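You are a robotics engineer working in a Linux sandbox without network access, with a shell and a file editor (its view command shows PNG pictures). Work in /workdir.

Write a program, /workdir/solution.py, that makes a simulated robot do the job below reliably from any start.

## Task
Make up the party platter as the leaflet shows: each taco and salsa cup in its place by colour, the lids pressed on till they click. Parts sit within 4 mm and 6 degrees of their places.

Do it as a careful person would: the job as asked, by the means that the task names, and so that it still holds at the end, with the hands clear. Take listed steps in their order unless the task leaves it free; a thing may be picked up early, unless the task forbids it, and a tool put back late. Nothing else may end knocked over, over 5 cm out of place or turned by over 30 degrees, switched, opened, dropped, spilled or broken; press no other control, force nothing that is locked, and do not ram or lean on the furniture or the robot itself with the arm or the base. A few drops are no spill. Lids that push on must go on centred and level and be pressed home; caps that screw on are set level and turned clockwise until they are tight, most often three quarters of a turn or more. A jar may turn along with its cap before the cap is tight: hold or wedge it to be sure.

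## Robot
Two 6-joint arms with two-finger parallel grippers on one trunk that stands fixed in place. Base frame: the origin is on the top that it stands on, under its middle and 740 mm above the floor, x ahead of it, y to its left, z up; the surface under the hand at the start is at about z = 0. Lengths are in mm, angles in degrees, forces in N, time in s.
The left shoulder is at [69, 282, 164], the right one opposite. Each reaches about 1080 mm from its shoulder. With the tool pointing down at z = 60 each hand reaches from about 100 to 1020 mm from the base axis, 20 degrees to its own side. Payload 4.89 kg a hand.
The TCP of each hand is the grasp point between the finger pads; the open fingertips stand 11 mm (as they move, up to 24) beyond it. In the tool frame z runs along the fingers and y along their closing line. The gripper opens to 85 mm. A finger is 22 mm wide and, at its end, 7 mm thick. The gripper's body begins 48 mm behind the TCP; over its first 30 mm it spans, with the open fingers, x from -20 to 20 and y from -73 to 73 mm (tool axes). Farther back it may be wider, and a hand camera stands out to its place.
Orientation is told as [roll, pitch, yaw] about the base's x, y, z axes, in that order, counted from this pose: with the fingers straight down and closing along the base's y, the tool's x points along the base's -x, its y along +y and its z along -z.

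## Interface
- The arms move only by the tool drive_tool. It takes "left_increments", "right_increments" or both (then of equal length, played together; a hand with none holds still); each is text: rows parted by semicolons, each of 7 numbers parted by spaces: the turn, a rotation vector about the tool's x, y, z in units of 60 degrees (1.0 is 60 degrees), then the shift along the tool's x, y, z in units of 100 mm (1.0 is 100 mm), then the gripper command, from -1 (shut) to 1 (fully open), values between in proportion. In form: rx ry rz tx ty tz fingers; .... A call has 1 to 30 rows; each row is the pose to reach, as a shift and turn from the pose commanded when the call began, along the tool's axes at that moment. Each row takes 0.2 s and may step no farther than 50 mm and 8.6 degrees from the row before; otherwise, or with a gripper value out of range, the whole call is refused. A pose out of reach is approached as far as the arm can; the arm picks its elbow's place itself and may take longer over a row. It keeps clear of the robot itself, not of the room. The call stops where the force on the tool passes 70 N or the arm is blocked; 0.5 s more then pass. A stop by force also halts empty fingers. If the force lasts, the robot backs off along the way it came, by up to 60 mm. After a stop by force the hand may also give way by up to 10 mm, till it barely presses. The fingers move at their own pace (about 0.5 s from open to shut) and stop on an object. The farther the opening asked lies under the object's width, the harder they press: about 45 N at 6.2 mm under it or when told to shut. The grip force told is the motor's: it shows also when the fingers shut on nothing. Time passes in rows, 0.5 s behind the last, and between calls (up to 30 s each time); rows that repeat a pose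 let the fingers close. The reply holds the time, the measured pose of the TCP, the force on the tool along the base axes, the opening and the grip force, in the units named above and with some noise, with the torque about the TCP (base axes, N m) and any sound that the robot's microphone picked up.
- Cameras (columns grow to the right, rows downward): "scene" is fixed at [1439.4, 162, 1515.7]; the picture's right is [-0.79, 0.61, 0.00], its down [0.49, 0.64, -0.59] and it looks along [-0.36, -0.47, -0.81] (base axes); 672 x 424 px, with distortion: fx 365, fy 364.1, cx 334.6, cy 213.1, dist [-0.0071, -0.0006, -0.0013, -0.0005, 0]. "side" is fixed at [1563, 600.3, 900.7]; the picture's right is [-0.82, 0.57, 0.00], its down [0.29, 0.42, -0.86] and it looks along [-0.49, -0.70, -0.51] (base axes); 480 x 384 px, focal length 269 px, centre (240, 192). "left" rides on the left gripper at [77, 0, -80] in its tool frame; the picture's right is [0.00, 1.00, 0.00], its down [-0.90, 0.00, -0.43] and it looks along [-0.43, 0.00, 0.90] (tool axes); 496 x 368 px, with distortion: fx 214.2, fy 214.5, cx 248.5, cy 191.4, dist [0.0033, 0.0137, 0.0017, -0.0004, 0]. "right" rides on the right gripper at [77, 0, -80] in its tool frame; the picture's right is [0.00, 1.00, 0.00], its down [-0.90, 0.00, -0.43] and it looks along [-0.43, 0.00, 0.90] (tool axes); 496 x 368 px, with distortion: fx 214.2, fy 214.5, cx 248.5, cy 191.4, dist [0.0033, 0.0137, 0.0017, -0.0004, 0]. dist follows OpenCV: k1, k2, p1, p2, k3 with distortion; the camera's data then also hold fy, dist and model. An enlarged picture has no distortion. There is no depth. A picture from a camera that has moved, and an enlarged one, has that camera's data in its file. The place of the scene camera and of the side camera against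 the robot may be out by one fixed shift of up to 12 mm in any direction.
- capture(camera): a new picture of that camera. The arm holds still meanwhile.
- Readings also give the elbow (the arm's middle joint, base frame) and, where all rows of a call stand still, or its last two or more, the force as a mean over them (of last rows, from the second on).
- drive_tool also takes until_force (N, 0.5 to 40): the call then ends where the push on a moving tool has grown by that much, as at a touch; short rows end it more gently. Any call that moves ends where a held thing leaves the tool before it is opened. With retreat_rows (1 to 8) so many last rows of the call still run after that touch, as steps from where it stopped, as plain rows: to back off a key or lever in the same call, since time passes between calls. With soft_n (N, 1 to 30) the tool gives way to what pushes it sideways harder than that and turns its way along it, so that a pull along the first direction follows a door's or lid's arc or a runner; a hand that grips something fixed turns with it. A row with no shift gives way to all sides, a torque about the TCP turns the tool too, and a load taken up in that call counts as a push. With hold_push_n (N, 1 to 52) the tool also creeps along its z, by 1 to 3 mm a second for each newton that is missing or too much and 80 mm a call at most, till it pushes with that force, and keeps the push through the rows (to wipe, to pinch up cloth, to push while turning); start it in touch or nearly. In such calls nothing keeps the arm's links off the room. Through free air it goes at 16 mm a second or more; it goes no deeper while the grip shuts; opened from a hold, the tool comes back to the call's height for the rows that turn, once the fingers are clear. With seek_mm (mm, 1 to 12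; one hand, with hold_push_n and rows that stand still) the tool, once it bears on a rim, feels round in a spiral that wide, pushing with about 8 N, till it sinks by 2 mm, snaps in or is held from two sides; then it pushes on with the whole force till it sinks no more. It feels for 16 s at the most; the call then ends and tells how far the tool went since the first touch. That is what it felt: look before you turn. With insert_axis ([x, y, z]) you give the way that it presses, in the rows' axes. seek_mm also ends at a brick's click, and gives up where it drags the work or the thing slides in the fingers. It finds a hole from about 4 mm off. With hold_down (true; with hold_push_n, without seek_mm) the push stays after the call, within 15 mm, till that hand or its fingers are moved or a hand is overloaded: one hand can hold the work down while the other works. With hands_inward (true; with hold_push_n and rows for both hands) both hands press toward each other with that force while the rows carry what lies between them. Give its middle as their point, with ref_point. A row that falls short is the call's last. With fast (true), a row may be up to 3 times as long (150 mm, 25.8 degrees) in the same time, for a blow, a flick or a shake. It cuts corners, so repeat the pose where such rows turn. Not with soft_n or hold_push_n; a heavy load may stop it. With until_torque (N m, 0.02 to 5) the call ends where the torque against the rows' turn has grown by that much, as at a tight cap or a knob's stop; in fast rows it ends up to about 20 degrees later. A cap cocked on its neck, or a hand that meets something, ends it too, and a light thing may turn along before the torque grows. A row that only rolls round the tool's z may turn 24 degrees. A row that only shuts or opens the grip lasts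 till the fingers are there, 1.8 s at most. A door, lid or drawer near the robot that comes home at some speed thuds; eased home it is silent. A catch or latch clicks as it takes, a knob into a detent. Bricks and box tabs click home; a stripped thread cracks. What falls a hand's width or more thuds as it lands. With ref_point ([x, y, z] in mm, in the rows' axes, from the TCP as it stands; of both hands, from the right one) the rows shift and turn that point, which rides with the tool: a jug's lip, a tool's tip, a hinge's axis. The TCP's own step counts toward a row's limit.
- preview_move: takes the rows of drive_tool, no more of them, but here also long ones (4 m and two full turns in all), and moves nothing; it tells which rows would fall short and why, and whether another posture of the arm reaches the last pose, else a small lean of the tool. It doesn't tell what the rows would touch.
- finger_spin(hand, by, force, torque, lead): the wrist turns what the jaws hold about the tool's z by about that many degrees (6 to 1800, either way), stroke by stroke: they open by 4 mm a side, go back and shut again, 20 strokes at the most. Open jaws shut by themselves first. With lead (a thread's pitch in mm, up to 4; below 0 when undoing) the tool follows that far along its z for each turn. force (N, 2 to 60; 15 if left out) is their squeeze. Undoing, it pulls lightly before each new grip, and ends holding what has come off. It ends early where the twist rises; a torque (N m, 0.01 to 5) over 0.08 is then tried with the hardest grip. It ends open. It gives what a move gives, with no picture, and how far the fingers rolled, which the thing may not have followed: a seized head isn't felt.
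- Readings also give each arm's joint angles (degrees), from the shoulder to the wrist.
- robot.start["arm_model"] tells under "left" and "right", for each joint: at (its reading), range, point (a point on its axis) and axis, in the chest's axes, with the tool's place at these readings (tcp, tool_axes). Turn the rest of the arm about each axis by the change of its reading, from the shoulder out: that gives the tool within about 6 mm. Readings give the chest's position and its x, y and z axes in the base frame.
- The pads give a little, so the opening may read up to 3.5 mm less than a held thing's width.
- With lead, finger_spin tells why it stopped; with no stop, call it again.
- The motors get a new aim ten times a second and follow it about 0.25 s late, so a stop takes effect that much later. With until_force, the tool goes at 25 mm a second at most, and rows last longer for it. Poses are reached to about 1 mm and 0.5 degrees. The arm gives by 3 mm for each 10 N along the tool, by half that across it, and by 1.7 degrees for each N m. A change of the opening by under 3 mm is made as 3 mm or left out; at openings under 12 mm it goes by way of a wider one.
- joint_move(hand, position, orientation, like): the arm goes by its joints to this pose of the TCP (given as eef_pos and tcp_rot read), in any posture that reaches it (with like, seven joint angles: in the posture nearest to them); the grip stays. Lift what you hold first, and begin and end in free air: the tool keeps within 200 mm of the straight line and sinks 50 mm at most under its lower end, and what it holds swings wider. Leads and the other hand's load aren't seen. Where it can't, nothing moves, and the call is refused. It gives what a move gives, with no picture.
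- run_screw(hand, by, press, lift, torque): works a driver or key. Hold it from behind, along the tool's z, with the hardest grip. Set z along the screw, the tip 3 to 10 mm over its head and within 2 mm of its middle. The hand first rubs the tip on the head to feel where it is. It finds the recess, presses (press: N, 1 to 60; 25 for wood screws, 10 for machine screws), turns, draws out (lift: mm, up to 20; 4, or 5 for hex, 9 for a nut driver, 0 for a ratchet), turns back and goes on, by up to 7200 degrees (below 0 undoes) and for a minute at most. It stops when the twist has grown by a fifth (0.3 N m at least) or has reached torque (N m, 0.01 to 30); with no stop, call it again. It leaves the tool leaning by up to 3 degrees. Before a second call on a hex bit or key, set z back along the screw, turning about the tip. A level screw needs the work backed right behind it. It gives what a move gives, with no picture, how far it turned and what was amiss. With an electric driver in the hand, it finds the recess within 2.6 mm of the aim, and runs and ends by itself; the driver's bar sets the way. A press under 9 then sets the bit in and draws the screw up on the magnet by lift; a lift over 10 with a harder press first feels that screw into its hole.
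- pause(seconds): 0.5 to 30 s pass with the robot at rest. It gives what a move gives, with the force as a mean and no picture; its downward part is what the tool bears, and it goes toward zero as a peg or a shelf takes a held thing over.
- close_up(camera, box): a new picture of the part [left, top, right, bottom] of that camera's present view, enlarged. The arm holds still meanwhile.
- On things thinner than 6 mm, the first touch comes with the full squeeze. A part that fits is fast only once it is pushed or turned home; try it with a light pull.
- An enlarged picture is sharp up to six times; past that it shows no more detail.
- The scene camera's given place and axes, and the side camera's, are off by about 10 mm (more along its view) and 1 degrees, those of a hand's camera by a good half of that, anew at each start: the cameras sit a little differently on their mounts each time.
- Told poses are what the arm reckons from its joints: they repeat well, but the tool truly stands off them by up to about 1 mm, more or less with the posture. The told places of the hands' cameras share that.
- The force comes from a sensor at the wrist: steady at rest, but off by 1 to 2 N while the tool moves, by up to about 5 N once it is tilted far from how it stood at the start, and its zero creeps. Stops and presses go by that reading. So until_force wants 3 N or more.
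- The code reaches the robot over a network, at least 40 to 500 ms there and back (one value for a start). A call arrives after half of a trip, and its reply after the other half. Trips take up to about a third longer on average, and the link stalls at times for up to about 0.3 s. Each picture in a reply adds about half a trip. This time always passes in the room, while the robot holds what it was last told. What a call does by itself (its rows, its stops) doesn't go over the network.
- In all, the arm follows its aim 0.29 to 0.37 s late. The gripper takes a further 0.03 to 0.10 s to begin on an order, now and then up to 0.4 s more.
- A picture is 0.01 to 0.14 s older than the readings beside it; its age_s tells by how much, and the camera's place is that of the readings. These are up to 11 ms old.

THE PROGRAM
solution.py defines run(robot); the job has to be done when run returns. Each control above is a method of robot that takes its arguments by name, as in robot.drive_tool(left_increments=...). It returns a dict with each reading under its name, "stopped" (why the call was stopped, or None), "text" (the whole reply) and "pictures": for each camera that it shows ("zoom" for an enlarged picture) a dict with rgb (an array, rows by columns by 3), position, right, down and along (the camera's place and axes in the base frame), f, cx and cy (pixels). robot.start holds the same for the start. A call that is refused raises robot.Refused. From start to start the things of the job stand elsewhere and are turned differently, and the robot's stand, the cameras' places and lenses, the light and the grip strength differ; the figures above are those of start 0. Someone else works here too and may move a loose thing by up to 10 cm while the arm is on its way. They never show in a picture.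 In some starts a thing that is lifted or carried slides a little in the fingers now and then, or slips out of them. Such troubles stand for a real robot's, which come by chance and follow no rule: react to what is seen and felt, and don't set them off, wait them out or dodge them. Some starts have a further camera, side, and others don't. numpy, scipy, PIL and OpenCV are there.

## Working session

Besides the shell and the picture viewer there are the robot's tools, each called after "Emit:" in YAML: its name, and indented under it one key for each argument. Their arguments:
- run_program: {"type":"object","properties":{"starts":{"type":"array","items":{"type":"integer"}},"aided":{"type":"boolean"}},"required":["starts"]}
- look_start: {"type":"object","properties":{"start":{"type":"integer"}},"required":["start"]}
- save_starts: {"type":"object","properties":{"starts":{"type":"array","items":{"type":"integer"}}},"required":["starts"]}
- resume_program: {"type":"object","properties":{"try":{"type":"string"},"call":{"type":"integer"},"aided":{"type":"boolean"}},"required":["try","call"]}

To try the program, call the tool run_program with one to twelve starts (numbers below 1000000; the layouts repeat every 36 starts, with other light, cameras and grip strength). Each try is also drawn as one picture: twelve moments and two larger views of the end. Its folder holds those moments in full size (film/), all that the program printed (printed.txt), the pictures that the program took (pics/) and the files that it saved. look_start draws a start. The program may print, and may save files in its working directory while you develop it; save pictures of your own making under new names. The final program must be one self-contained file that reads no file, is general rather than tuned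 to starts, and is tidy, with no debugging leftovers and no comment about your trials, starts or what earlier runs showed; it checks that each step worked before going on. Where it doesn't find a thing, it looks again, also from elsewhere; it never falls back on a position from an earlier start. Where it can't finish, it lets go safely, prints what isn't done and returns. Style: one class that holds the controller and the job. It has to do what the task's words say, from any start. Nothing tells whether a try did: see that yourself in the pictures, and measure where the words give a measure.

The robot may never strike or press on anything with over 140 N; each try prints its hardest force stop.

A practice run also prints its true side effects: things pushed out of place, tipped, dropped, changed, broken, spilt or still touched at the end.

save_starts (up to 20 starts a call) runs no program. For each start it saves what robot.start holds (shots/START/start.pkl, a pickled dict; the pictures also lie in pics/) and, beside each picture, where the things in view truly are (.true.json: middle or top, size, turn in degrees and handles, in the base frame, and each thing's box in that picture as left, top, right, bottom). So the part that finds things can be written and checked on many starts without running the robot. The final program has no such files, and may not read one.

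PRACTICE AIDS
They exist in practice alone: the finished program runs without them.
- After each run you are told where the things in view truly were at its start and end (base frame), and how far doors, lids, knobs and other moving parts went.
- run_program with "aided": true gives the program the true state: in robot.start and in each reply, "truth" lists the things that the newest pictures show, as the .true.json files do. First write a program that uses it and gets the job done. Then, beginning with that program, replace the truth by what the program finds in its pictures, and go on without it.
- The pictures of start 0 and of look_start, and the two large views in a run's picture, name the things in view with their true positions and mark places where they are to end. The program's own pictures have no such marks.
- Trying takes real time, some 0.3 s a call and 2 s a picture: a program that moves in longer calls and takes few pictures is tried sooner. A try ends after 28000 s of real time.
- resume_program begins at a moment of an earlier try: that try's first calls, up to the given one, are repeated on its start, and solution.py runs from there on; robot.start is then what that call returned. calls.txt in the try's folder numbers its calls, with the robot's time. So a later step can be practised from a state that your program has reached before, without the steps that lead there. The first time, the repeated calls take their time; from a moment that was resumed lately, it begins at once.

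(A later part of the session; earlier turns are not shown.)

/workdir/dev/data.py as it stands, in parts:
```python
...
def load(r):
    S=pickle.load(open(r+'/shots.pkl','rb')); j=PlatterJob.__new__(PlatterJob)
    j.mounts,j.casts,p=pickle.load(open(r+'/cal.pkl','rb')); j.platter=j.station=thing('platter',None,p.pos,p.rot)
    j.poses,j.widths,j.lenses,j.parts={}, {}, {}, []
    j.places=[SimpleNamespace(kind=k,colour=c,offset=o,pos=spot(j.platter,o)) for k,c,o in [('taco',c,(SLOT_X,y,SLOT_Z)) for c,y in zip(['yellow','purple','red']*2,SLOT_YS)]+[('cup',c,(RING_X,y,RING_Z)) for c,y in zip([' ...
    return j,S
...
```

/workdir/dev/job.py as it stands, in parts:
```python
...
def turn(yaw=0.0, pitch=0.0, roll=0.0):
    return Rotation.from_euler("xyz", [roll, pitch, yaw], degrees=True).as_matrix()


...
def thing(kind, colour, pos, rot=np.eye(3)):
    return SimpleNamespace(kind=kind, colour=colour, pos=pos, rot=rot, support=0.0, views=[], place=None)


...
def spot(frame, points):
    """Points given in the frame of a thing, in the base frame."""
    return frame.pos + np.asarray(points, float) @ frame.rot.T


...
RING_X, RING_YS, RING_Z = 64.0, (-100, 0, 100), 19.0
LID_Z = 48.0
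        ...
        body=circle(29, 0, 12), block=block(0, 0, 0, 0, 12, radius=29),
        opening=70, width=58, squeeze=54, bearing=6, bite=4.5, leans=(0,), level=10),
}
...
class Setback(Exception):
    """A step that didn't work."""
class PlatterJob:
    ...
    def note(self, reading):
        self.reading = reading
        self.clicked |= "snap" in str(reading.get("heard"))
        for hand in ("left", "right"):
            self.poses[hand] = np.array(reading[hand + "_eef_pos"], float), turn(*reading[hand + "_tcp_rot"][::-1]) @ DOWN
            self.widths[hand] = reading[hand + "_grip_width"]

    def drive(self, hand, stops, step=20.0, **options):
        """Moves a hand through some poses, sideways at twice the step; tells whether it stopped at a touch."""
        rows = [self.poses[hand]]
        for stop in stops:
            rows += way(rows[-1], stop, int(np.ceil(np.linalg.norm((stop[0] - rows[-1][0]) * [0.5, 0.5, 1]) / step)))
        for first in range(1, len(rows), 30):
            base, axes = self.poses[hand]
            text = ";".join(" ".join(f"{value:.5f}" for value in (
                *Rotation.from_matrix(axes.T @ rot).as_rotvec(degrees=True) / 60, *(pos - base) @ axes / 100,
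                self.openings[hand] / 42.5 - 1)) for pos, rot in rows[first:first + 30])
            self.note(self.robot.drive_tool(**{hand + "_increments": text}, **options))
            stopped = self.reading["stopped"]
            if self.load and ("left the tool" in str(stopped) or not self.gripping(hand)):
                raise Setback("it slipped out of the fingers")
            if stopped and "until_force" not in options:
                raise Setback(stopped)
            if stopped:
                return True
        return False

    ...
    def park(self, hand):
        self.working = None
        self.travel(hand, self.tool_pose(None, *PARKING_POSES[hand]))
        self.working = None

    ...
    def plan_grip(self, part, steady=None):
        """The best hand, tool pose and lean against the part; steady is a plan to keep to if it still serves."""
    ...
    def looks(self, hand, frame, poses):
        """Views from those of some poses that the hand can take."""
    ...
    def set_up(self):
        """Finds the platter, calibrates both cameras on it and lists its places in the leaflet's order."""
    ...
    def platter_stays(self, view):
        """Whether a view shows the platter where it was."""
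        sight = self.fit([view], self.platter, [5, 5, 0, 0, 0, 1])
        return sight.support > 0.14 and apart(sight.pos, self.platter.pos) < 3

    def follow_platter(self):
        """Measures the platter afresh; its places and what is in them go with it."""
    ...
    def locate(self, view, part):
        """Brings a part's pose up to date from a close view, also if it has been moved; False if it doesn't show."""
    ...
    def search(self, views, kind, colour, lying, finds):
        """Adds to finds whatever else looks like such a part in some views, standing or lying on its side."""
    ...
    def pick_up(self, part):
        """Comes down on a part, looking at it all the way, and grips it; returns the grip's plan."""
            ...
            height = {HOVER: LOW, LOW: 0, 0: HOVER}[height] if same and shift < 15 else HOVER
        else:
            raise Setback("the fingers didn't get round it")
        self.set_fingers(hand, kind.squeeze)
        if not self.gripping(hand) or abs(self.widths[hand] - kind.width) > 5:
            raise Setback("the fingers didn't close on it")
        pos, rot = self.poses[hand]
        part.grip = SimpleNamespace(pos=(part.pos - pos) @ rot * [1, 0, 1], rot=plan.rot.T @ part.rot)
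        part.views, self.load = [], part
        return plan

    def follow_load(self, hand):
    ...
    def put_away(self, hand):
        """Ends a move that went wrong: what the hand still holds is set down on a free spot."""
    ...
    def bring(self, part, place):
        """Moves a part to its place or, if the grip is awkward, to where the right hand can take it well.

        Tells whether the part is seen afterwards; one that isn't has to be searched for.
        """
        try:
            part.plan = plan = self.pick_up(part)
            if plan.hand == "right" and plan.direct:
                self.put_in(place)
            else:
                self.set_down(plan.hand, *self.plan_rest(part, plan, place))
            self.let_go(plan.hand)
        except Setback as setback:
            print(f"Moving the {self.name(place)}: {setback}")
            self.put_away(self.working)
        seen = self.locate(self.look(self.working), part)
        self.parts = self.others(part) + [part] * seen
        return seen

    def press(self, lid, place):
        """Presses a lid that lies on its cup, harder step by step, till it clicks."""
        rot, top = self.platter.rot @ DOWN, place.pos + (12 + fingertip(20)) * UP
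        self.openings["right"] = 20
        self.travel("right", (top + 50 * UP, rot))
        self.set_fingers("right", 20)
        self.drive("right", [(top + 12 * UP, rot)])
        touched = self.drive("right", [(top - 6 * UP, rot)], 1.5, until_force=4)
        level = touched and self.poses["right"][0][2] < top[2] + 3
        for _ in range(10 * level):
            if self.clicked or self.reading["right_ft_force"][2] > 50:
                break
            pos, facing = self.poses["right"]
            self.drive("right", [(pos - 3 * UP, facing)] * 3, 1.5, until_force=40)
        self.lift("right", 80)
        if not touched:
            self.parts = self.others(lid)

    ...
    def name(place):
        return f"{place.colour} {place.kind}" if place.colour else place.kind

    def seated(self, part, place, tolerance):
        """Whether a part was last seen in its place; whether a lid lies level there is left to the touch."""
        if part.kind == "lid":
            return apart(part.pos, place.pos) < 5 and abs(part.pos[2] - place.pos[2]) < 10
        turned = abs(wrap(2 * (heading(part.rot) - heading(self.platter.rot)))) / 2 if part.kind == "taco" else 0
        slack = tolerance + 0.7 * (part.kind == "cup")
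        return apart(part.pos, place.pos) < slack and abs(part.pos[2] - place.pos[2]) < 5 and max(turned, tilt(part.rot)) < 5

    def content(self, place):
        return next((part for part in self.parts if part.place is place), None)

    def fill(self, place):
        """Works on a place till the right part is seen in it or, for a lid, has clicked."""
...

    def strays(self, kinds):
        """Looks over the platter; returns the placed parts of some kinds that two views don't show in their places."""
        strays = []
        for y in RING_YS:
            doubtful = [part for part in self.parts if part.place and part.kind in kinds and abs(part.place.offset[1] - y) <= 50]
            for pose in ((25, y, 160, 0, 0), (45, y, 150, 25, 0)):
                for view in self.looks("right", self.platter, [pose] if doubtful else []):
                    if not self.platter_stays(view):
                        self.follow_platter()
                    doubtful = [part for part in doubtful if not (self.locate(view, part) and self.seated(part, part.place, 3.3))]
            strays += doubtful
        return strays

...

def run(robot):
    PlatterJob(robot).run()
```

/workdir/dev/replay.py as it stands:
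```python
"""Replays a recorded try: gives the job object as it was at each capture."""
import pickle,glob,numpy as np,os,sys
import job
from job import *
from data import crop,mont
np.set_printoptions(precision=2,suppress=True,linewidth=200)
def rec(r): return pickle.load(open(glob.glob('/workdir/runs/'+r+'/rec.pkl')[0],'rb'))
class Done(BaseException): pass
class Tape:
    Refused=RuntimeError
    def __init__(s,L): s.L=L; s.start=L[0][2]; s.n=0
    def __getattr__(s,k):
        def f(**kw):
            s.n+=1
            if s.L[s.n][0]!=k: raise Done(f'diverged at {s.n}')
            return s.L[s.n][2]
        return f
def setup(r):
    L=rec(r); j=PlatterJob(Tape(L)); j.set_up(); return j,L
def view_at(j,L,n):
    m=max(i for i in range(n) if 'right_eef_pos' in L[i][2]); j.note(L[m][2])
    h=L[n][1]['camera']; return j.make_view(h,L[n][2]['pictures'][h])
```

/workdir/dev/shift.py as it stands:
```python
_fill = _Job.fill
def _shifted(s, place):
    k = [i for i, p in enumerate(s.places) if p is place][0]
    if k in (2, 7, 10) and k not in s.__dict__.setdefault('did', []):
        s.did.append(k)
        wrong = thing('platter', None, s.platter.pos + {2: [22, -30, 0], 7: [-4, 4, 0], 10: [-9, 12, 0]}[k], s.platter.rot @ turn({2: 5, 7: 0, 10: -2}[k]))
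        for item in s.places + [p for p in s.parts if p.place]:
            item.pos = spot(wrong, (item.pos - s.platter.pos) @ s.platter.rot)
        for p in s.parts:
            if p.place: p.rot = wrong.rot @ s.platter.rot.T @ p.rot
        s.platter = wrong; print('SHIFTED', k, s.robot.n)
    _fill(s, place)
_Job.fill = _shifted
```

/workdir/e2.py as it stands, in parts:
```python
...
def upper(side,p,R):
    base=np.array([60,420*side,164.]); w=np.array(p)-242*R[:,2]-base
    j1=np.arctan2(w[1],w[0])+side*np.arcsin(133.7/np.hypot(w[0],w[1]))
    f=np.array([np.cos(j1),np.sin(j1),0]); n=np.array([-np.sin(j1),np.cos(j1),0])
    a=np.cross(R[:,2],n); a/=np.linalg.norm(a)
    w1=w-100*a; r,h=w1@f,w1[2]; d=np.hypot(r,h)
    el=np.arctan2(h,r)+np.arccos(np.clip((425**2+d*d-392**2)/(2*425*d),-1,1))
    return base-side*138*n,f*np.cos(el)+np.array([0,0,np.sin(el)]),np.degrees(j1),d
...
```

Emit:
run_program:
  starts: [9,13]
  aided: true

```text
start 9: the program ran to its end; ended at 554 s after 322 calls; force stops 0; side effects: none; picture: runs/020_start9/film.png
truly, at the start (base frame, mm): party platter middle [497.0, -69.0, 37.0], turned 90.0 degrees; yellow taco middle [411.0, -374.0, 43.0], turned 180.0 degrees; purple taco middle [533.0, 236.0, 43.0], turned 180.0 degrees; red taco middle [413.0, 236.0, 43.0], turned 180.0 degrees; yellow taco middle [531.0, -374.0, 43.0], turned 180.0 degrees; purple taco middle [471.0, -374.0, 43.0], turned 180.0 degrees; red taco middle [473.0, 236.0, 43.0], turned 180.0 degrees; red salsa cup middle [704.0, -410.0, 29.0], turned -146.0 degrees; green salsa cup middle [675.0, -136.0, 29.0], turned -105.0 degrees; white salsa cup middle [683.0, -323.0, 29.0], turned -1.0 degrees; cup lid middle [667.0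, -18.0, 18.0], turned 64.0 degrees; cup lid middle [698.0, 131.0, 18.0], turned -81.0 degrees; cup lid middle [621.0, 254.0, 18.0], turned 5.0 degrees; taco rail middle [473.0, 236.0, 34.0], turned 180.0 degrees; taco rail middle [471.0, -374.0, 34.0], turned 180.0 degrees; loose red shirt middle [378.0, 497.0, 44.0], its own corners (two of the hem, then the upper outer ends) [[473.0, 506.0, 5.0], [368.0, 478.0, 2.0], [459.0, 626.0, 12.0], [448.0, 437.0, 1.0]], the middle of its top edge [267.0, 530.0, 5.0], 12% lying open
truly, at the end (base frame, mm): party platter middle [497.0, -69.0, 37.0], turned 90.0 degrees; yellow taco middle [454.0, -218.0, 50.0], turned 90.0 degrees; purple taco middle [454.0, 22.0, 50.0], turned 90.0 degrees; red taco middle [455.0, 81.0, 50.0], turned 90.0 degrees; yellow taco middle [454.0, -39.0, 50.0], turned 90.0 degrees; purple taco middle [454.0, -159.0, 50.0], turned 90.0 degrees; red taco middle [454.0, -99.0, 50.0], turned 90.0 degrees; red salsa cup middle [562.0, -170.0, 36.0], turned -145.0 degrees; green salsa cup middle [562.0, -70.0, 36.0], turned -105.0 degrees; white salsa cup middle [563.0, 31.0, 36.0], turned -1.0 degrees; cup lid middle [562.0, -170.0, 53.0], turned 64.0 degrees; cup lid middle [562.0, -70.0, 53.0], turned -35.0 degrees; cup lid middle [563.0, 31.0, 53.0], turned 49.0 degrees; taco rail middle [471.0, -374.0, 34.0], turned 180.0 degrees; loose red shirt middle [378.0, 497.0, 44.0], its own corners (two of the hem, then the upper outer ends) [[473.0, 506.0, 5.0], [368.0, 478.0, 2.0], [459.0, 626.0, 12.0], [448.0, 437.0, 1.0]], the middle of its top edge [267.0, 530.0, 5.0], 12% lying open; green prep board middle [437.0, -69.0, 6.0], turned 90.0 degrees
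39 survey 1 missing [[], [], []]
SHIFTED 2 69
79   platter False [-1.  -0.1  0. ] s0.03
SHIFTED 7 154
164   platter False [ 4.3 -3.6  0. ] s0.46
SHIFTED 10 222
247   platter False [0.9 2.3 0. ] s0.07
The platter is made up.
t 553.4 calls 322

start 13: the program ran to its end; ended at 539 s after 335 calls; force stops 0; side effects: none; picture: runs/020_start13/film.png
truly, at the start (base frame, mm): party platter middle [495.0, -51.0, 37.0], turned 87.0 degrees; yellow taco middle [396.0, -352.0, 43.0], turned 177.0 degrees; purple taco middle [545.0, 252.0, 43.0], turned 177.0 degrees; red taco middle [425.0, 257.0, 43.0], turned 177.0 degrees; yellow taco middle [516.0, -358.0, 43.0], turned 177.0 degrees; purple taco middle [456.0, -355.0, 43.0], turned 177.0 degrees; red taco middle [485.0, 254.0, 43.0], turned 177.0 degrees; red salsa cup middle [640.0, -430.0, 29.0], turned 100.0 degrees; green salsa cup middle [664.0, -192.0, 29.0], turned 99.0 degrees; white salsa cup middle [686.0, -306.0, 29.0], turned 156.0 degrees; cup lid middle [694.0, 90.0, 18.0], turned -10.0 degrees; cup lid middle [707.0, 183.0, 18.0], turned 146.0 degrees; cup lid middle [644.0, 315.0, 18.0], turned 147.0 degrees; taco rail middle [485.0, 254.0, 34.0], turned 177.0 degrees; loose red shirt middle [378.0, 497.0, 44.0], its own corners (two of the hem, then the upper outer ends) [[473.0, 506.0, 5.0], [368.0, 478.0, 2.0], [459.0, 626.0, 12.0], [448.0, 437.0, 1.0]], the middle of its top edge [267.0, 530.0, 5.0], 12% lying open; green prep board middle [436.0, -48.0, 6.0], turned 87.0 degrees
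truly, at the end (base frame, mm): party platter middle [495.0, -51.0, 37.0], turned 87.0 degrees; yellow taco middle [445.0, -199.0, 50.0], turned 87.0 degrees; purple taco middle [457.0, 41.0, 50.0], turned 87.0 degrees; red taco middle [460.0, 101.0, 50.0], turned 87.0 degrees; yellow taco middle [454.0, -18.0, 50.0], turned 87.0 degrees; purple taco middle [448.0, -138.0, 50.0], turned 87.0 degrees; red taco middle [451.0, -79.0, 50.0], turned 87.0 degrees; red salsa cup middle [555.0, -155.0, 36.0], turned 97.0 degrees; green salsa cup middle [559.0, -55.0, 36.0], turned 98.0 degrees; white salsa cup middle [565.0, 46.0, 36.0], turned 153.0 degrees; cup lid middle [555.0, -155.0, 53.0], turned -14.0 degrees; cup lid middle [559.0, -55.0, 53.0], turned -174.0 degrees; cup lid middle [565.0, 46.0, 53.0], turned -173.0 degrees; taco rail middle [456.0, -355.0, 34.0], turned 177.0 degrees; loose red shirt middle [378.0, 497.0, 44.0], its own corners (two of the hem, then the upper outer ends) [[473.0, 506.0, 5.0], [368.0, 478.0, 2.0], [459.0, 626.0, 12.0], [448.0, 437.0, 1.0]], the middle of its top edge [267.0, 530.0, 5.0], 12% lying open; taco rail middle [485.0, 254.0, 34.0], turned 177.0 degrees
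41 survey 1 missing [[], [], []]
SHIFTED 2 71
82   platter False [-0.8  2.8  0. ] s0.05
107   platter False [-0.1  3.1  0. ] s0.17
SHIFTED 7 168
178   platter False [ 3.8 -3.9  0. ] s0.43
SHIFTED 10 236
261   platter False [1.3 3.1 0. ] s0.06
The platter is made up.
t 538.9 calls 335
```

```bash
cd /workdir/dev; cat > t30.py <<'E'
from replay import *
def mk(x,y,yaw):
    j=PlatterJob.__new__(PlatterJob); j.platter=j.station=thing('platter',None,np.array([x,y,0.]),turn(yaw)); j.parts=[]; return j
for frame in ((485,-152,-4),(502,-75,-1),(499,-95,-1),(492,-43,-2)):
    j=mk(*frame); print(frame)
    for kind in ('lid','cup'):
        for x in (235,205,175,150):
            row=''
            for y in range(-420,481,30):
                p=thing(kind,'red',spot(j.station,(x,y,12*(x<210 and abs(y)<390))))
                try:
                    pl=j.plan_grip(p); c=pl.hand[0]; c=c.upper() if pl.direct else c
                    row+=c+(str(min(int(max(pl.cost,0)//30),9)))+' '
                except Setback: row+='-- '
            print(kind,x,row)
E
time python3 t30.py
```

```text
(485, -152, -4)
lid 235 -- -- -- -- -- -- -- -- -- -- -- -- -- -- R6 R6 R6 -- -- -- L1 L1 L1 L1 L1 L1 L1 L1 L1 L1 L1 
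lid 205 -- -- -- -- -- -- -- -- -- R5 R1 R0 R0 R0 R0 R0 R0 R0 R0 R0 R0 L1 L1 L1 L1 L1 L1 L1 L1 L1 L1 
lid 175 -- -- -- -- -- -- -- R5 R1 R0 R0 R0 R0 R0 R0 R0 R0 R0 R0 R0 R0 R0 R0 R1 L1 L1 L1 -- L1 L1 L1 
lid 150 -- -- -- -- -- -- R5 R0 R0 R0 R0 R0 R0 R0 R0 R0 R0 R0 R0 R0 R0 R0 R0 R0 R0 L1 L1 -- L1 L1 L1 
cup 235 r4 -- -- -- -- -- -- r4 r2 r1 r1 r1 r1 r1 R1 R0 R1 r1 r1 r1 r1 r1 L1 L1 L1 L1 L1 L1 L1 L1 L1 
cup 205 -- -- -- -- -- r2 r1 r1 r1 R0 R0 R0 R0 R0 R0 R0 R0 R0 R0 R0 R0 R0 r1 r1 r1 L1 L1 L1 L1 L1 L1 
cup 175 -- -- -- r7 r2 r1 r1 R0 R0 R0 R0 R0 R0 R0 R0 R0 R0 R0 R0 R0 R0 R0 R0 R0 r1 r1 r1 L1 L1 L1 L1 
cup 150 -- -- -- r2 r1 r1 R0 R0 R0 R0 R0 R0 R0 R0 R0 R0 R0 R0 R0 R0 R0 R0 R0 R0 R0 R0 r1 r1 L1 L1 L1 
(502, -75, -1)
lid 235 -- -- -- -- -- -- R5 R2 R0 R0 R0 R0 R0 R0 R0 R0 R2 L1 L1 L1 L1 L1 L1 L1 L1 L1 L1 L1 L1 L1 L1 
lid 205 R5 R5 R2 R0 R0 R0 R0 R0 R0 R0 R0 R0 R0 R0 R0 R0 R0 R0 R0 R0 L1 L1 L1 L1 L1 L1 L1 L1 L1 L1 L1 
lid 175 R1 -- R0 R0 R0 R0 R0 R0 R0 R0 R0 R0 R0 R0 R0 R0 R0 R0 R0 R0 R0 R0 L1 L1 L1 L1 L1 -- L1 L1 L1 
lid 150 R0 -- R0 R0 R0 R0 R0 R0 R0 R0 R0 R0 R0 R0 R0 R0 R0 R0 R0 R0 R0 R0 R0 L1 L1 L1 L1 -- L1 L1 L1 
cup 235 r1 r1 r2 r1 r1 r1 R0 R0 R0 R0 R0 R0 R0 R0 R0 R0 R0 R1 r1 r1 r1 L1 L1 L1 L1 L1 L1 L1 L1 L1 L1 
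cup 205 r1 r1 R0 R0 R0 R0 R0 R0 R0 R0 R0 R0 R0 R0 R0 R0 R0 R0 R0 R0 r1 r1 r1 r1 L1 L1 L1 L1 L1 L1 L1 
cup 175 R0 R0 R0 R0 R0 R0 R0 R0 R0 R0 R0 R0 R0 R0 R0 R0 R0 R0 R0 R0 R0 R0 r1 r1 r1 L1 L1 L1 L1 L1 L1 
cup 150 R0 R0 R0 R0 R0 R0 R0 R0 R0 R0 R0 R0 R0 R0 R0 R0 R0 R0 R0 R0 R0 R0 R0 R0 r1 r1 L1 L1 L1 L1 L1 
(499, -95, -1)
lid 235 -- -- -- -- -- -- -- R5 R2 R0 R0 R0 R0 R0 R0 R0 R0 R3 L1 L1 L1 L1 L1 L1 L1 L1 L1 L1 L1 L1 L1 
lid 205 -- -- -- -- R5 R0 R0 R0 R0 R0 R0 R0 R0 R0 R0 R0 R0 R0 R0 R0 R1 L1 L1 L1 L1 L1 L1 L1 L1 L1 L1 
lid 175 -- -- -- R1 R0 R0 R0 R0 R0 R0 R0 R0 R0 R0 R0 R0 R0 R0 R0 R0 R0 R0 R0 L1 L1 L1 L1 -- L1 L1 L1 
lid 150 -- -- R1 R0 R0 R0 R0 R0 R0 R0 R0 R0 R0 R0 R0 R0 R0 R0 R0 R0 R0 R0 R0 R0 L1 L1 L1 -- L1 L1 L1 
cup 235 r2 r5 r7 r2 r1 r1 r1 R0 R0 R0 R0 R0 R0 R0 R0 R0 R0 R0 r1 r1 r1 r1 L1 L1 L1 L1 L1 L1 L1 L1 L1 
cup 205 r7 r5 r1 r1 R0 R0 R0 R0 R0 R0 R0 R0 R0 R0 R0 R0 R0 R0 R0 R0 R0 r1 r1 r1 L1 L1 L1 L1 L1 L1 L1 
cup 175 r4 r2 r1 R0 R0 R0 R0 R0 R0 R0 R0 R0 R0 R0 R0 R0 R0 R0 R0 R0 R0 R0 R0 r1 r1 r1 L1 L1 L1 L1 L1 
cup 150 r2 r1 R0 R0 R0 R0 R0 R0 R0 R0 R0 R0 R0 R0 R0 R0 R0 R0 R0 R0 R0 R0 R0 R0 r1 r1 r1 L1 L1 L1 L1 
(492, -43, -2)
lid 235 R0 R0 R0 R0 R0 R0 R0 R0 R0 R0 R0 R0 R0 R1 R3 -- L1 L1 L1 L1 L1 L1 L1 L1 L1 L1 L1 L1 L1 L1 L1 
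lid 205 R0 R0 R0 R0 R0 R0 R0 R0 R0 R0 R0 R0 R0 R0 R0 R0 R0 R0 L1 L1 L1 L1 L1 L1 L1 L1 L1 L1 L1 L1 L1 
lid 175 R0 R9 R0 R0 R0 R0 R0 R0 R0 R0 R0 R0 R0 R0 R0 R0 R0 R0 R0 R0 R0 L1 L1 L1 L1 L1 L1 -- L1 L1 L1 
lid 150 R0 R9 R0 R0 R0 R0 R0 R0 R0 R0 R0 R0 R0 R0 R0 R0 R0 R0 R0 R0 R0 R0 L1 L1 L1 L1 L1 -- L1 L1 L1 
cup 235 R0 R0 R0 R0 R0 R0 R0 R0 R0 R0 R0 R0 R0 R0 R0 R1 r1 r1 r1 r1 L1 L1 L1 L1 L1 L1 L1 L1 L1 L1 L1 
cup 205 R0 R0 R0 R0 R0 R0 R0 R0 R0 R0 R0 R0 R0 R0 R0 R0 R0 R0 R0 r1 r1 r1 L1 L1 L1 L1 L1 L1 L1 L1 L1 
cup 175 R0 R0 R0 R0 R0 R0 R0 R0 R0 R0 R0 R0 R0 R0 R0 R0 R0 R0 R0 R0 R0 r1 r1 r1 L1 L1 L1 L1 L1 L1 L1 
cup 150 R0 R0 R0 R0 R0 R0 R0 R0 R0 R0 R0 R0 R0 R0 R0 R0 R0 R0 R0 R0 R0 R0 r1 r1 r1 L1 L1 L1 L1 L1 L1 
real	0m54.879s
user	0m54.287s
sys	0m0.752s
```

```bash
cd /workdir
cat > dev/stats.py <<'E'
import glob,re,sys,numpy as np
np.set_printoptions(precision=1,suppress=True,linewidth=200)
F=[f for p in sys.argv[1:] for f in glob.glob('/workdir/runs/'+p+'/log.txt')]
lid=[];touch=[];snap=[];taco=[];cup=[];dz={};W={};plat=[]
for f in F:
    L=open(f).read().splitlines(); kind=None; prev=''
    for i,l in enumerate(L):
        w=l.split()
        if w[1]=='locate': kind=w[2]
        if w[1]=='seated':
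            v=np.array(re.search(r'\[(.*)\]',l).group(1).split(),float)
            if np.hypot(*v[:2])<12 and L[i-2].split()[1]=='down': {'lid':lid,'taco':taco,'cup':cup}[kind].append(v)
        if w[1]=='press':
            p=eval(l[l.index('['):]); touch.append(p[0][0]); snap.append(max(q[1] for q in p))
        if w[1]=='down': dz.setdefault(kind,[]).append((float(w[-2]),w[-1]=='True'))
        if w[1]=='grip': W.setdefault(kind,[]).append((float(w[w.index('w')+1]),float(w[w.index('f')+1])))
for n,a in(('taco',taco),('cup',cup),('lid',lid)):
    a=np.array(a); r=np.sort(np.hypot(a[:,0],a[:,1])); print(n,len(a),'mean',a.mean(0),'sd',a.std(0),'largest',r[-6:])
    d=np.array(dz[n]); print('   dz',np.percentile(d[:,0],[0,10,50,90,100]),'touched',d[:,1].mean().round(2),'w/f',np.percentile(W[n],[0,50,100],axis=0).T.tolist())
print('touch',np.percentile(touch,[0,10,50,90,100]),'snap',np.sort(snap))
E
python3 dev/stats.py '01[6789]_*' '020*'
```

```text
taco 103 mean [-0.7 -0.1 -0. ] sd [0.6 0.6 0.1] largest [2.  2.  2.  2.1 2.2 2.8]
   dz [-2.4 -1.6 -1.  -0.6  0. ] touched 0.98 w/f [[37.6, 38.0, 38.5], [7.7, 11.8, 15.3]]
cup 50 mean [ 0.2 -0.   0. ] sd [0.4 0.4 0. ] largest [0.9 1.  1.1 1.2 1.2 1.2]
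   dz [-1.1 -0.6  0.1  0.5  1.2] touched 1.0 w/f [[50.3, 51.1, 51.3], [16.3, 17.95, 20.7]]
lid 50 mean [0.3 0.1 0.2] sd [0.6 0.5 0.7] largest [1.1 1.1 1.1 1.1 2.7 3.4]
   dz [-1.3 -0.2  0.5  0.9  1.3] touched 1.0 w/f [[56.8, 57.7, 58.1], [16.0, 18.3, 21.2]]
touch [83.6 83.8 84.4 84.6 85. ] snap [11 11 11 11 11 12 12 12 12 12 12 12 12 12 13 13 14 15 16 17 17 17 18 18 18 18 18 18 18 19 19 19 19 19 19 19 20 20 20 20 20 20 20 20 21 21 22 23 23 24]
```

```bash
cd /workdir; python3 - <<'E'
import json,glob
names=set(); keys=set()
for f in glob.glob('shots/*/pics/*.true.json'):
    d=json.load(open(f)); T=d if isinstance(d,list) else [t for v in d.values() if isinstance(v,list) for t in v]
    for t in T:
        if isinstance(t,dict): names.add(t.get('name')); keys|=set(t)
print(names,keys)
E
grep -B3 -A2 -E "seated True \[ *-?(2\.[5-9]|3\.)|seated True \[ *-?[0-9.]+ +-?(2\.[5-9]|3\.)" runs/01[6789]_*/log.txt runs/020*/log.txt | cut -c1-150
```

```text
{'platter leaflet', 'red salsa cup', 'purple taco', 'taco rail', 'white salsa cup', 'yellow taco', 'party platter', 'green salsa cup', 'cup lid', 'loose red shirt', 'green prep board', 'red taco'} {'corners', 'centre', 'name', 'own_corners', 'lies_open', 'box', 'tilt', 'yaw', 'neck', 'top_z', 'size', 'foot_top_z'}
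runs/016_start1/log.txt-193   platter True [ 0.  -0.1  0. ] s0.62
runs/016_start1/log.txt-195   down right [  64 -100   48] True dz 1.2 True
runs/016_start1/log.txt-198   locate lid None True [ 67 -99  47] d3.1 s0.70 T30 err[-1.2  0.4 -1.6] T30/0
runs/016_start1/log.txt:198 seated True [ 3.2  1.1 -1.2]
runs/016_start1/log.txt-206 press True [(83.8, 1), (83.5, 8), (83.6, 15), (82.3, 19)]
runs/016_start1/log.txt-209   locate lid None True [160 245  12] d0.5 s0.59 T0 err[-0.6 -0.3  0.4] T0/0
```

View /workdir/start0/pics/000_right.png

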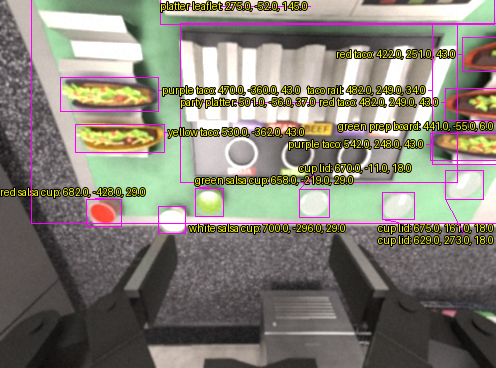

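```bash
cd /workdir/dev; python3 - <<'E'
s=open('job.py').read()
def rep(a,b,n=1):
    global s
    assert s.count(a)==n,(s.count(a),a)
    s=s.replace(a,b)
rep("views=[], place=None)","views=[], place=None, closed=False)")
rep('''            self.note(self.robot.drive_tool(**{hand + "_increments": text}, **options))
''','''            try:
                self.note(self.robot.drive_tool(**{hand + "_increments": text}, **options))
            except self.robot.Refused as refusal:
                raise Setback(refusal) from refusal
''')
rep("bearing=6, bite=4.5, leans=(0,)","bearing=6, bite=4.5, leans=(-15, 0, 15)")
rep('''        part.views, self.load = [], part
        return plan
''','''        part.plan, part.views, self.load = plan, [], part
        return plan
''')
rep("            part.plan = plan = self.pick_up(part)","            plan = self.pick_up(part)")
rep('''self.poses["right"][0][2] < top[2] + 3''','''self.poses["right"][0][2] < top[2] + 2.2''')
old=s[s.index("    def strays(self, kinds):"):s.index("def run(robot):")]
new='''    def strays(self, kind):
        """Looks over the platter; returns the placed parts of a kind that neither of two views shows in their places."""
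        placed, strays = [part for part in self.parts if part.kind == kind and part.place and not part.closed], []
        for y in RING_YS:
            doubtful = [part for part in placed if abs(part.place.offset[1] - y) <= 50]
            for pose in ((25, y, 160, 0, 0), (45, y, 150, 25, 0)):
                for view in self.looks("right", self.platter, [pose] if doubtful else []):
                    if not self.platter_stays(view):
                        self.follow_platter()
                    doubtful = [part for part in doubtful
                                if not (self.locate(view, part) and self.seated(part, part.place, 3.3))]
            strays += doubtful
        return strays

    def arrange(self, kind):
        """Fills the places for a kind of part in their order, then checks them all and puts right what is amiss."""
        for _ in range(3):
            for place in self.places:
                if place.kind == kind and not self.content(place):
                    self.fill(place)
            strays = self.strays(kind)
            if not strays:
                return
            for part in strays:
                part.place = None

    def close_cups(self):
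        """Presses a lid onto each open cup that is in its ring, where the cup has come to stand."""
        for ring, place in zip(self.places[-6:-3], self.places[-3:]):
            cup = self.content(ring)
            if cup and not cup.closed:
                place.pos = np.r_[cup.pos[:2], LID_Z]
                self.fill(place)
                cup.closed = bool(self.content(place))

    def undone(self):
        return [self.name(place) for place in self.places if not self.content(place)] if self.places else ["everything"]

    def withdraw(self):
        """Sets down what is still held and parks the hand that was at work."""
        try:
            if self.load:
                self.put_away(self.working)
            if self.working:
                self.park(self.working)
        except Setback as setback:
            print("Drawing back:", setback)

    def run(self):
        """Follows the leaflet's steps, and once more if something is left; tacos can slide, so they are checked last."""
        for _ in range(2):
            try:
                if not self.places:
                    self.set_up()
                self.arrange("taco")
                self.arrange("cup")
                self.close_cups()
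                self.arrange("taco")
            except Setback as setback:
                print("Interrupted:", setback)
            self.withdraw()
            if not self.undone():
                print("The platter is made up.")
                return
        print("Not done:", ", ".join(self.undone()))


'''
s=s.replace(old,new)
open('job.py','w').write(s)
E
awk 'length>120{print FILENAME": "FNR": "length}' job.py | wc -l; awk 'length>120{print FNR": "$0}' job.py
```

```text
35
152: CALIBRATION_POSES = [(0, 0, 210, 0, 0), (60, -60, 150, -90, 0), (60, 0, 170, 0, 25), (60, 40, 150, 90, 0), (40, 0, 170, 160, 0)]
158: LEFT_CALIBRATION_POSES = [(600, 130, 170, -90, 0), (560, 120, 190, -90, -15), (600, 110, 200, 0, 10), (620, 130, 170, -150, 0)]
169:         body=np.array([(x, y, 0) for x in range(-66, 67, 12) for y in (-14, 14)]), block=block(0, 0, 50, 4, 62, radius=17),
190:          "tomato": ((1, -1.3, 0.3), False, 0.06), "rim": ((0.3, 0, 0.7), False, 0.04), "clear": ((0.5, 0, 0.5), False, 0.015)}
224:             self.poses[hand] = np.array(reading[hand + "_eef_pos"], float), turn(*reading[hand + "_tcp_rot"][::-1]) @ DOWN
279:         self.drive(hand, min(routes, key=lambda ends: max(self.strain(hand, *step) for step in way(*ends, 10))) + [pose])
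307:             height = np.where(gap <= item.radius + margin, np.maximum(height, frame.pos[2] + getattr(item, level)), height)
390:                 choices.append((cost + crowding + strain + 0.02 * abs(heading(rot @ DOWN) - heading(plan.rot @ DOWN)), pos, rot))
421:             hand=hand, rgb=rgb, log=np.log(rgb + 10) - self.casts[hand], tones={}, clear=np.zeros(rgb.shape[:2], np.uint8),
423:             focal=np.array([picture["f"], picture.get("fy", picture["f"])]), centre=np.array([picture["cx"], picture["cy"]]),
536:             found.append([item[keep] for item in (points, pixels + offset[:, None] * normals, normals, strength[pick], offset)])
560:             return np.concatenate([((self.project(view, spot(trial, points), change[6:] - applied) - found) * normals).sum(1)
657:         tacos = self.read_labels(views, [[(x, y + step, TRAY_Z) for x in (27, 28) for step in range(-20, 21, 4)] for y in SLOT_YS],
659:         cups = self.read_labels(views, [[(x, y + end, TRAY_Z) for x in range(98, 107) for end in (-22, 22)] for y in RING_YS],
692:             count, labels = cv2.connectedComponents(cv2.dilate(lettuce, cv2.getStructuringElement(cv2.MORPH_ELLIPSE, (15, 15))))
711:             field, stencil = (np.stack([v[..., 0] ** 2 - v[..., 1] ** 2, 2 * v[..., 0] * v[..., 1]], -1) for v in (field, stencil))
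730:         return abs(wrap(hue - HUES[part.colour])) < 32 and np.linalg.norm(tint) > (0.1 if part.colour == "purple" else 0.25)
739:         """The pose that best explains some views of a part found in the last: at rest unless they clearly show otherwise."""
740:         views = [view for view in views if self.in_clear(view, self.project(view, spot(part, KINDS[part.kind].body))).mean() > 0.5]
750:             level = max((self.fit(views, moved(part, pos=pos, rot=turn(heading(part.rot) + flip)), [10, 10, 0.7, 0, 0, 10])
751:                          for flip in (0, 180)), key=lambda option: option.support + 0.02 * (option.rot[:, 0] @ part.rot[:, 0]))
757:                        for rot in [part.rot] + [spin(18 * axis) for axis in circle(1, 0, 4)]] if level.support < 0.8 else []
758:         leaning = [option for option in leaning if tilt(option.rot) > KINDS[part.kind].level or abs(option.pos[2] - level.pos[2]) > 7]
765:         rings = [place.pos for place in self.places if place.kind == "cup" and part.kind != "taco" and part.colour not in HUES]
772:         finds = [near] + [self.match(view, guess, 12) for guess in self.guesses(view, part.kind, part.colour, part.pos[2])
788:             views += self.looks(hand, self.station, [(x, y, z, yaw + swing, pitch) for x, y, z, yaw, pitch in SURVEY_POSES[hand]])
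792:                 if not (lying and any((find.kind, find.colour) == (kind, colour) and find.support > CERTAIN for find in finds)):
806:                 starts = [moved(guess, pos=guess.pos + 22 * UP - 14 * rot[:, 2], rot=rot) for rot in sideways] if lying else [guess]
831:                 self.drive(hand, [(np.r_[plan.pos[:2], self.poses[hand][0][2]], plan.rot), (plan.pos + LOW * UP, plan.rot)])
839:             shift, same = apart(plan.pos, before.pos), seen and plan.hand == hand and np.trace(plan.rot.T @ before.rot) > 2.97
882:             above = place.pos + self.platter.rot @ {"taco": (0, 0, 62), "cup": (0, 0, 22), "lid": (62, 0, 12)}[place.kind]
961:         return apart(part.pos, place.pos) < slack and abs(part.pos[2] - place.pos[2]) < 5 and max(turned, tilt(part.rot)) < 5
988:         return [part for part in self.parts if (part.kind, part.colour) == (place.kind, place.colour) and not part.place]
991:         """Looks over the platter; returns the placed parts of a kind that neither of two views shows in their places."""
1039:         """Follows the leaflet's steps, and once more if something is left; tacos can slide, so they are checked last."""
```

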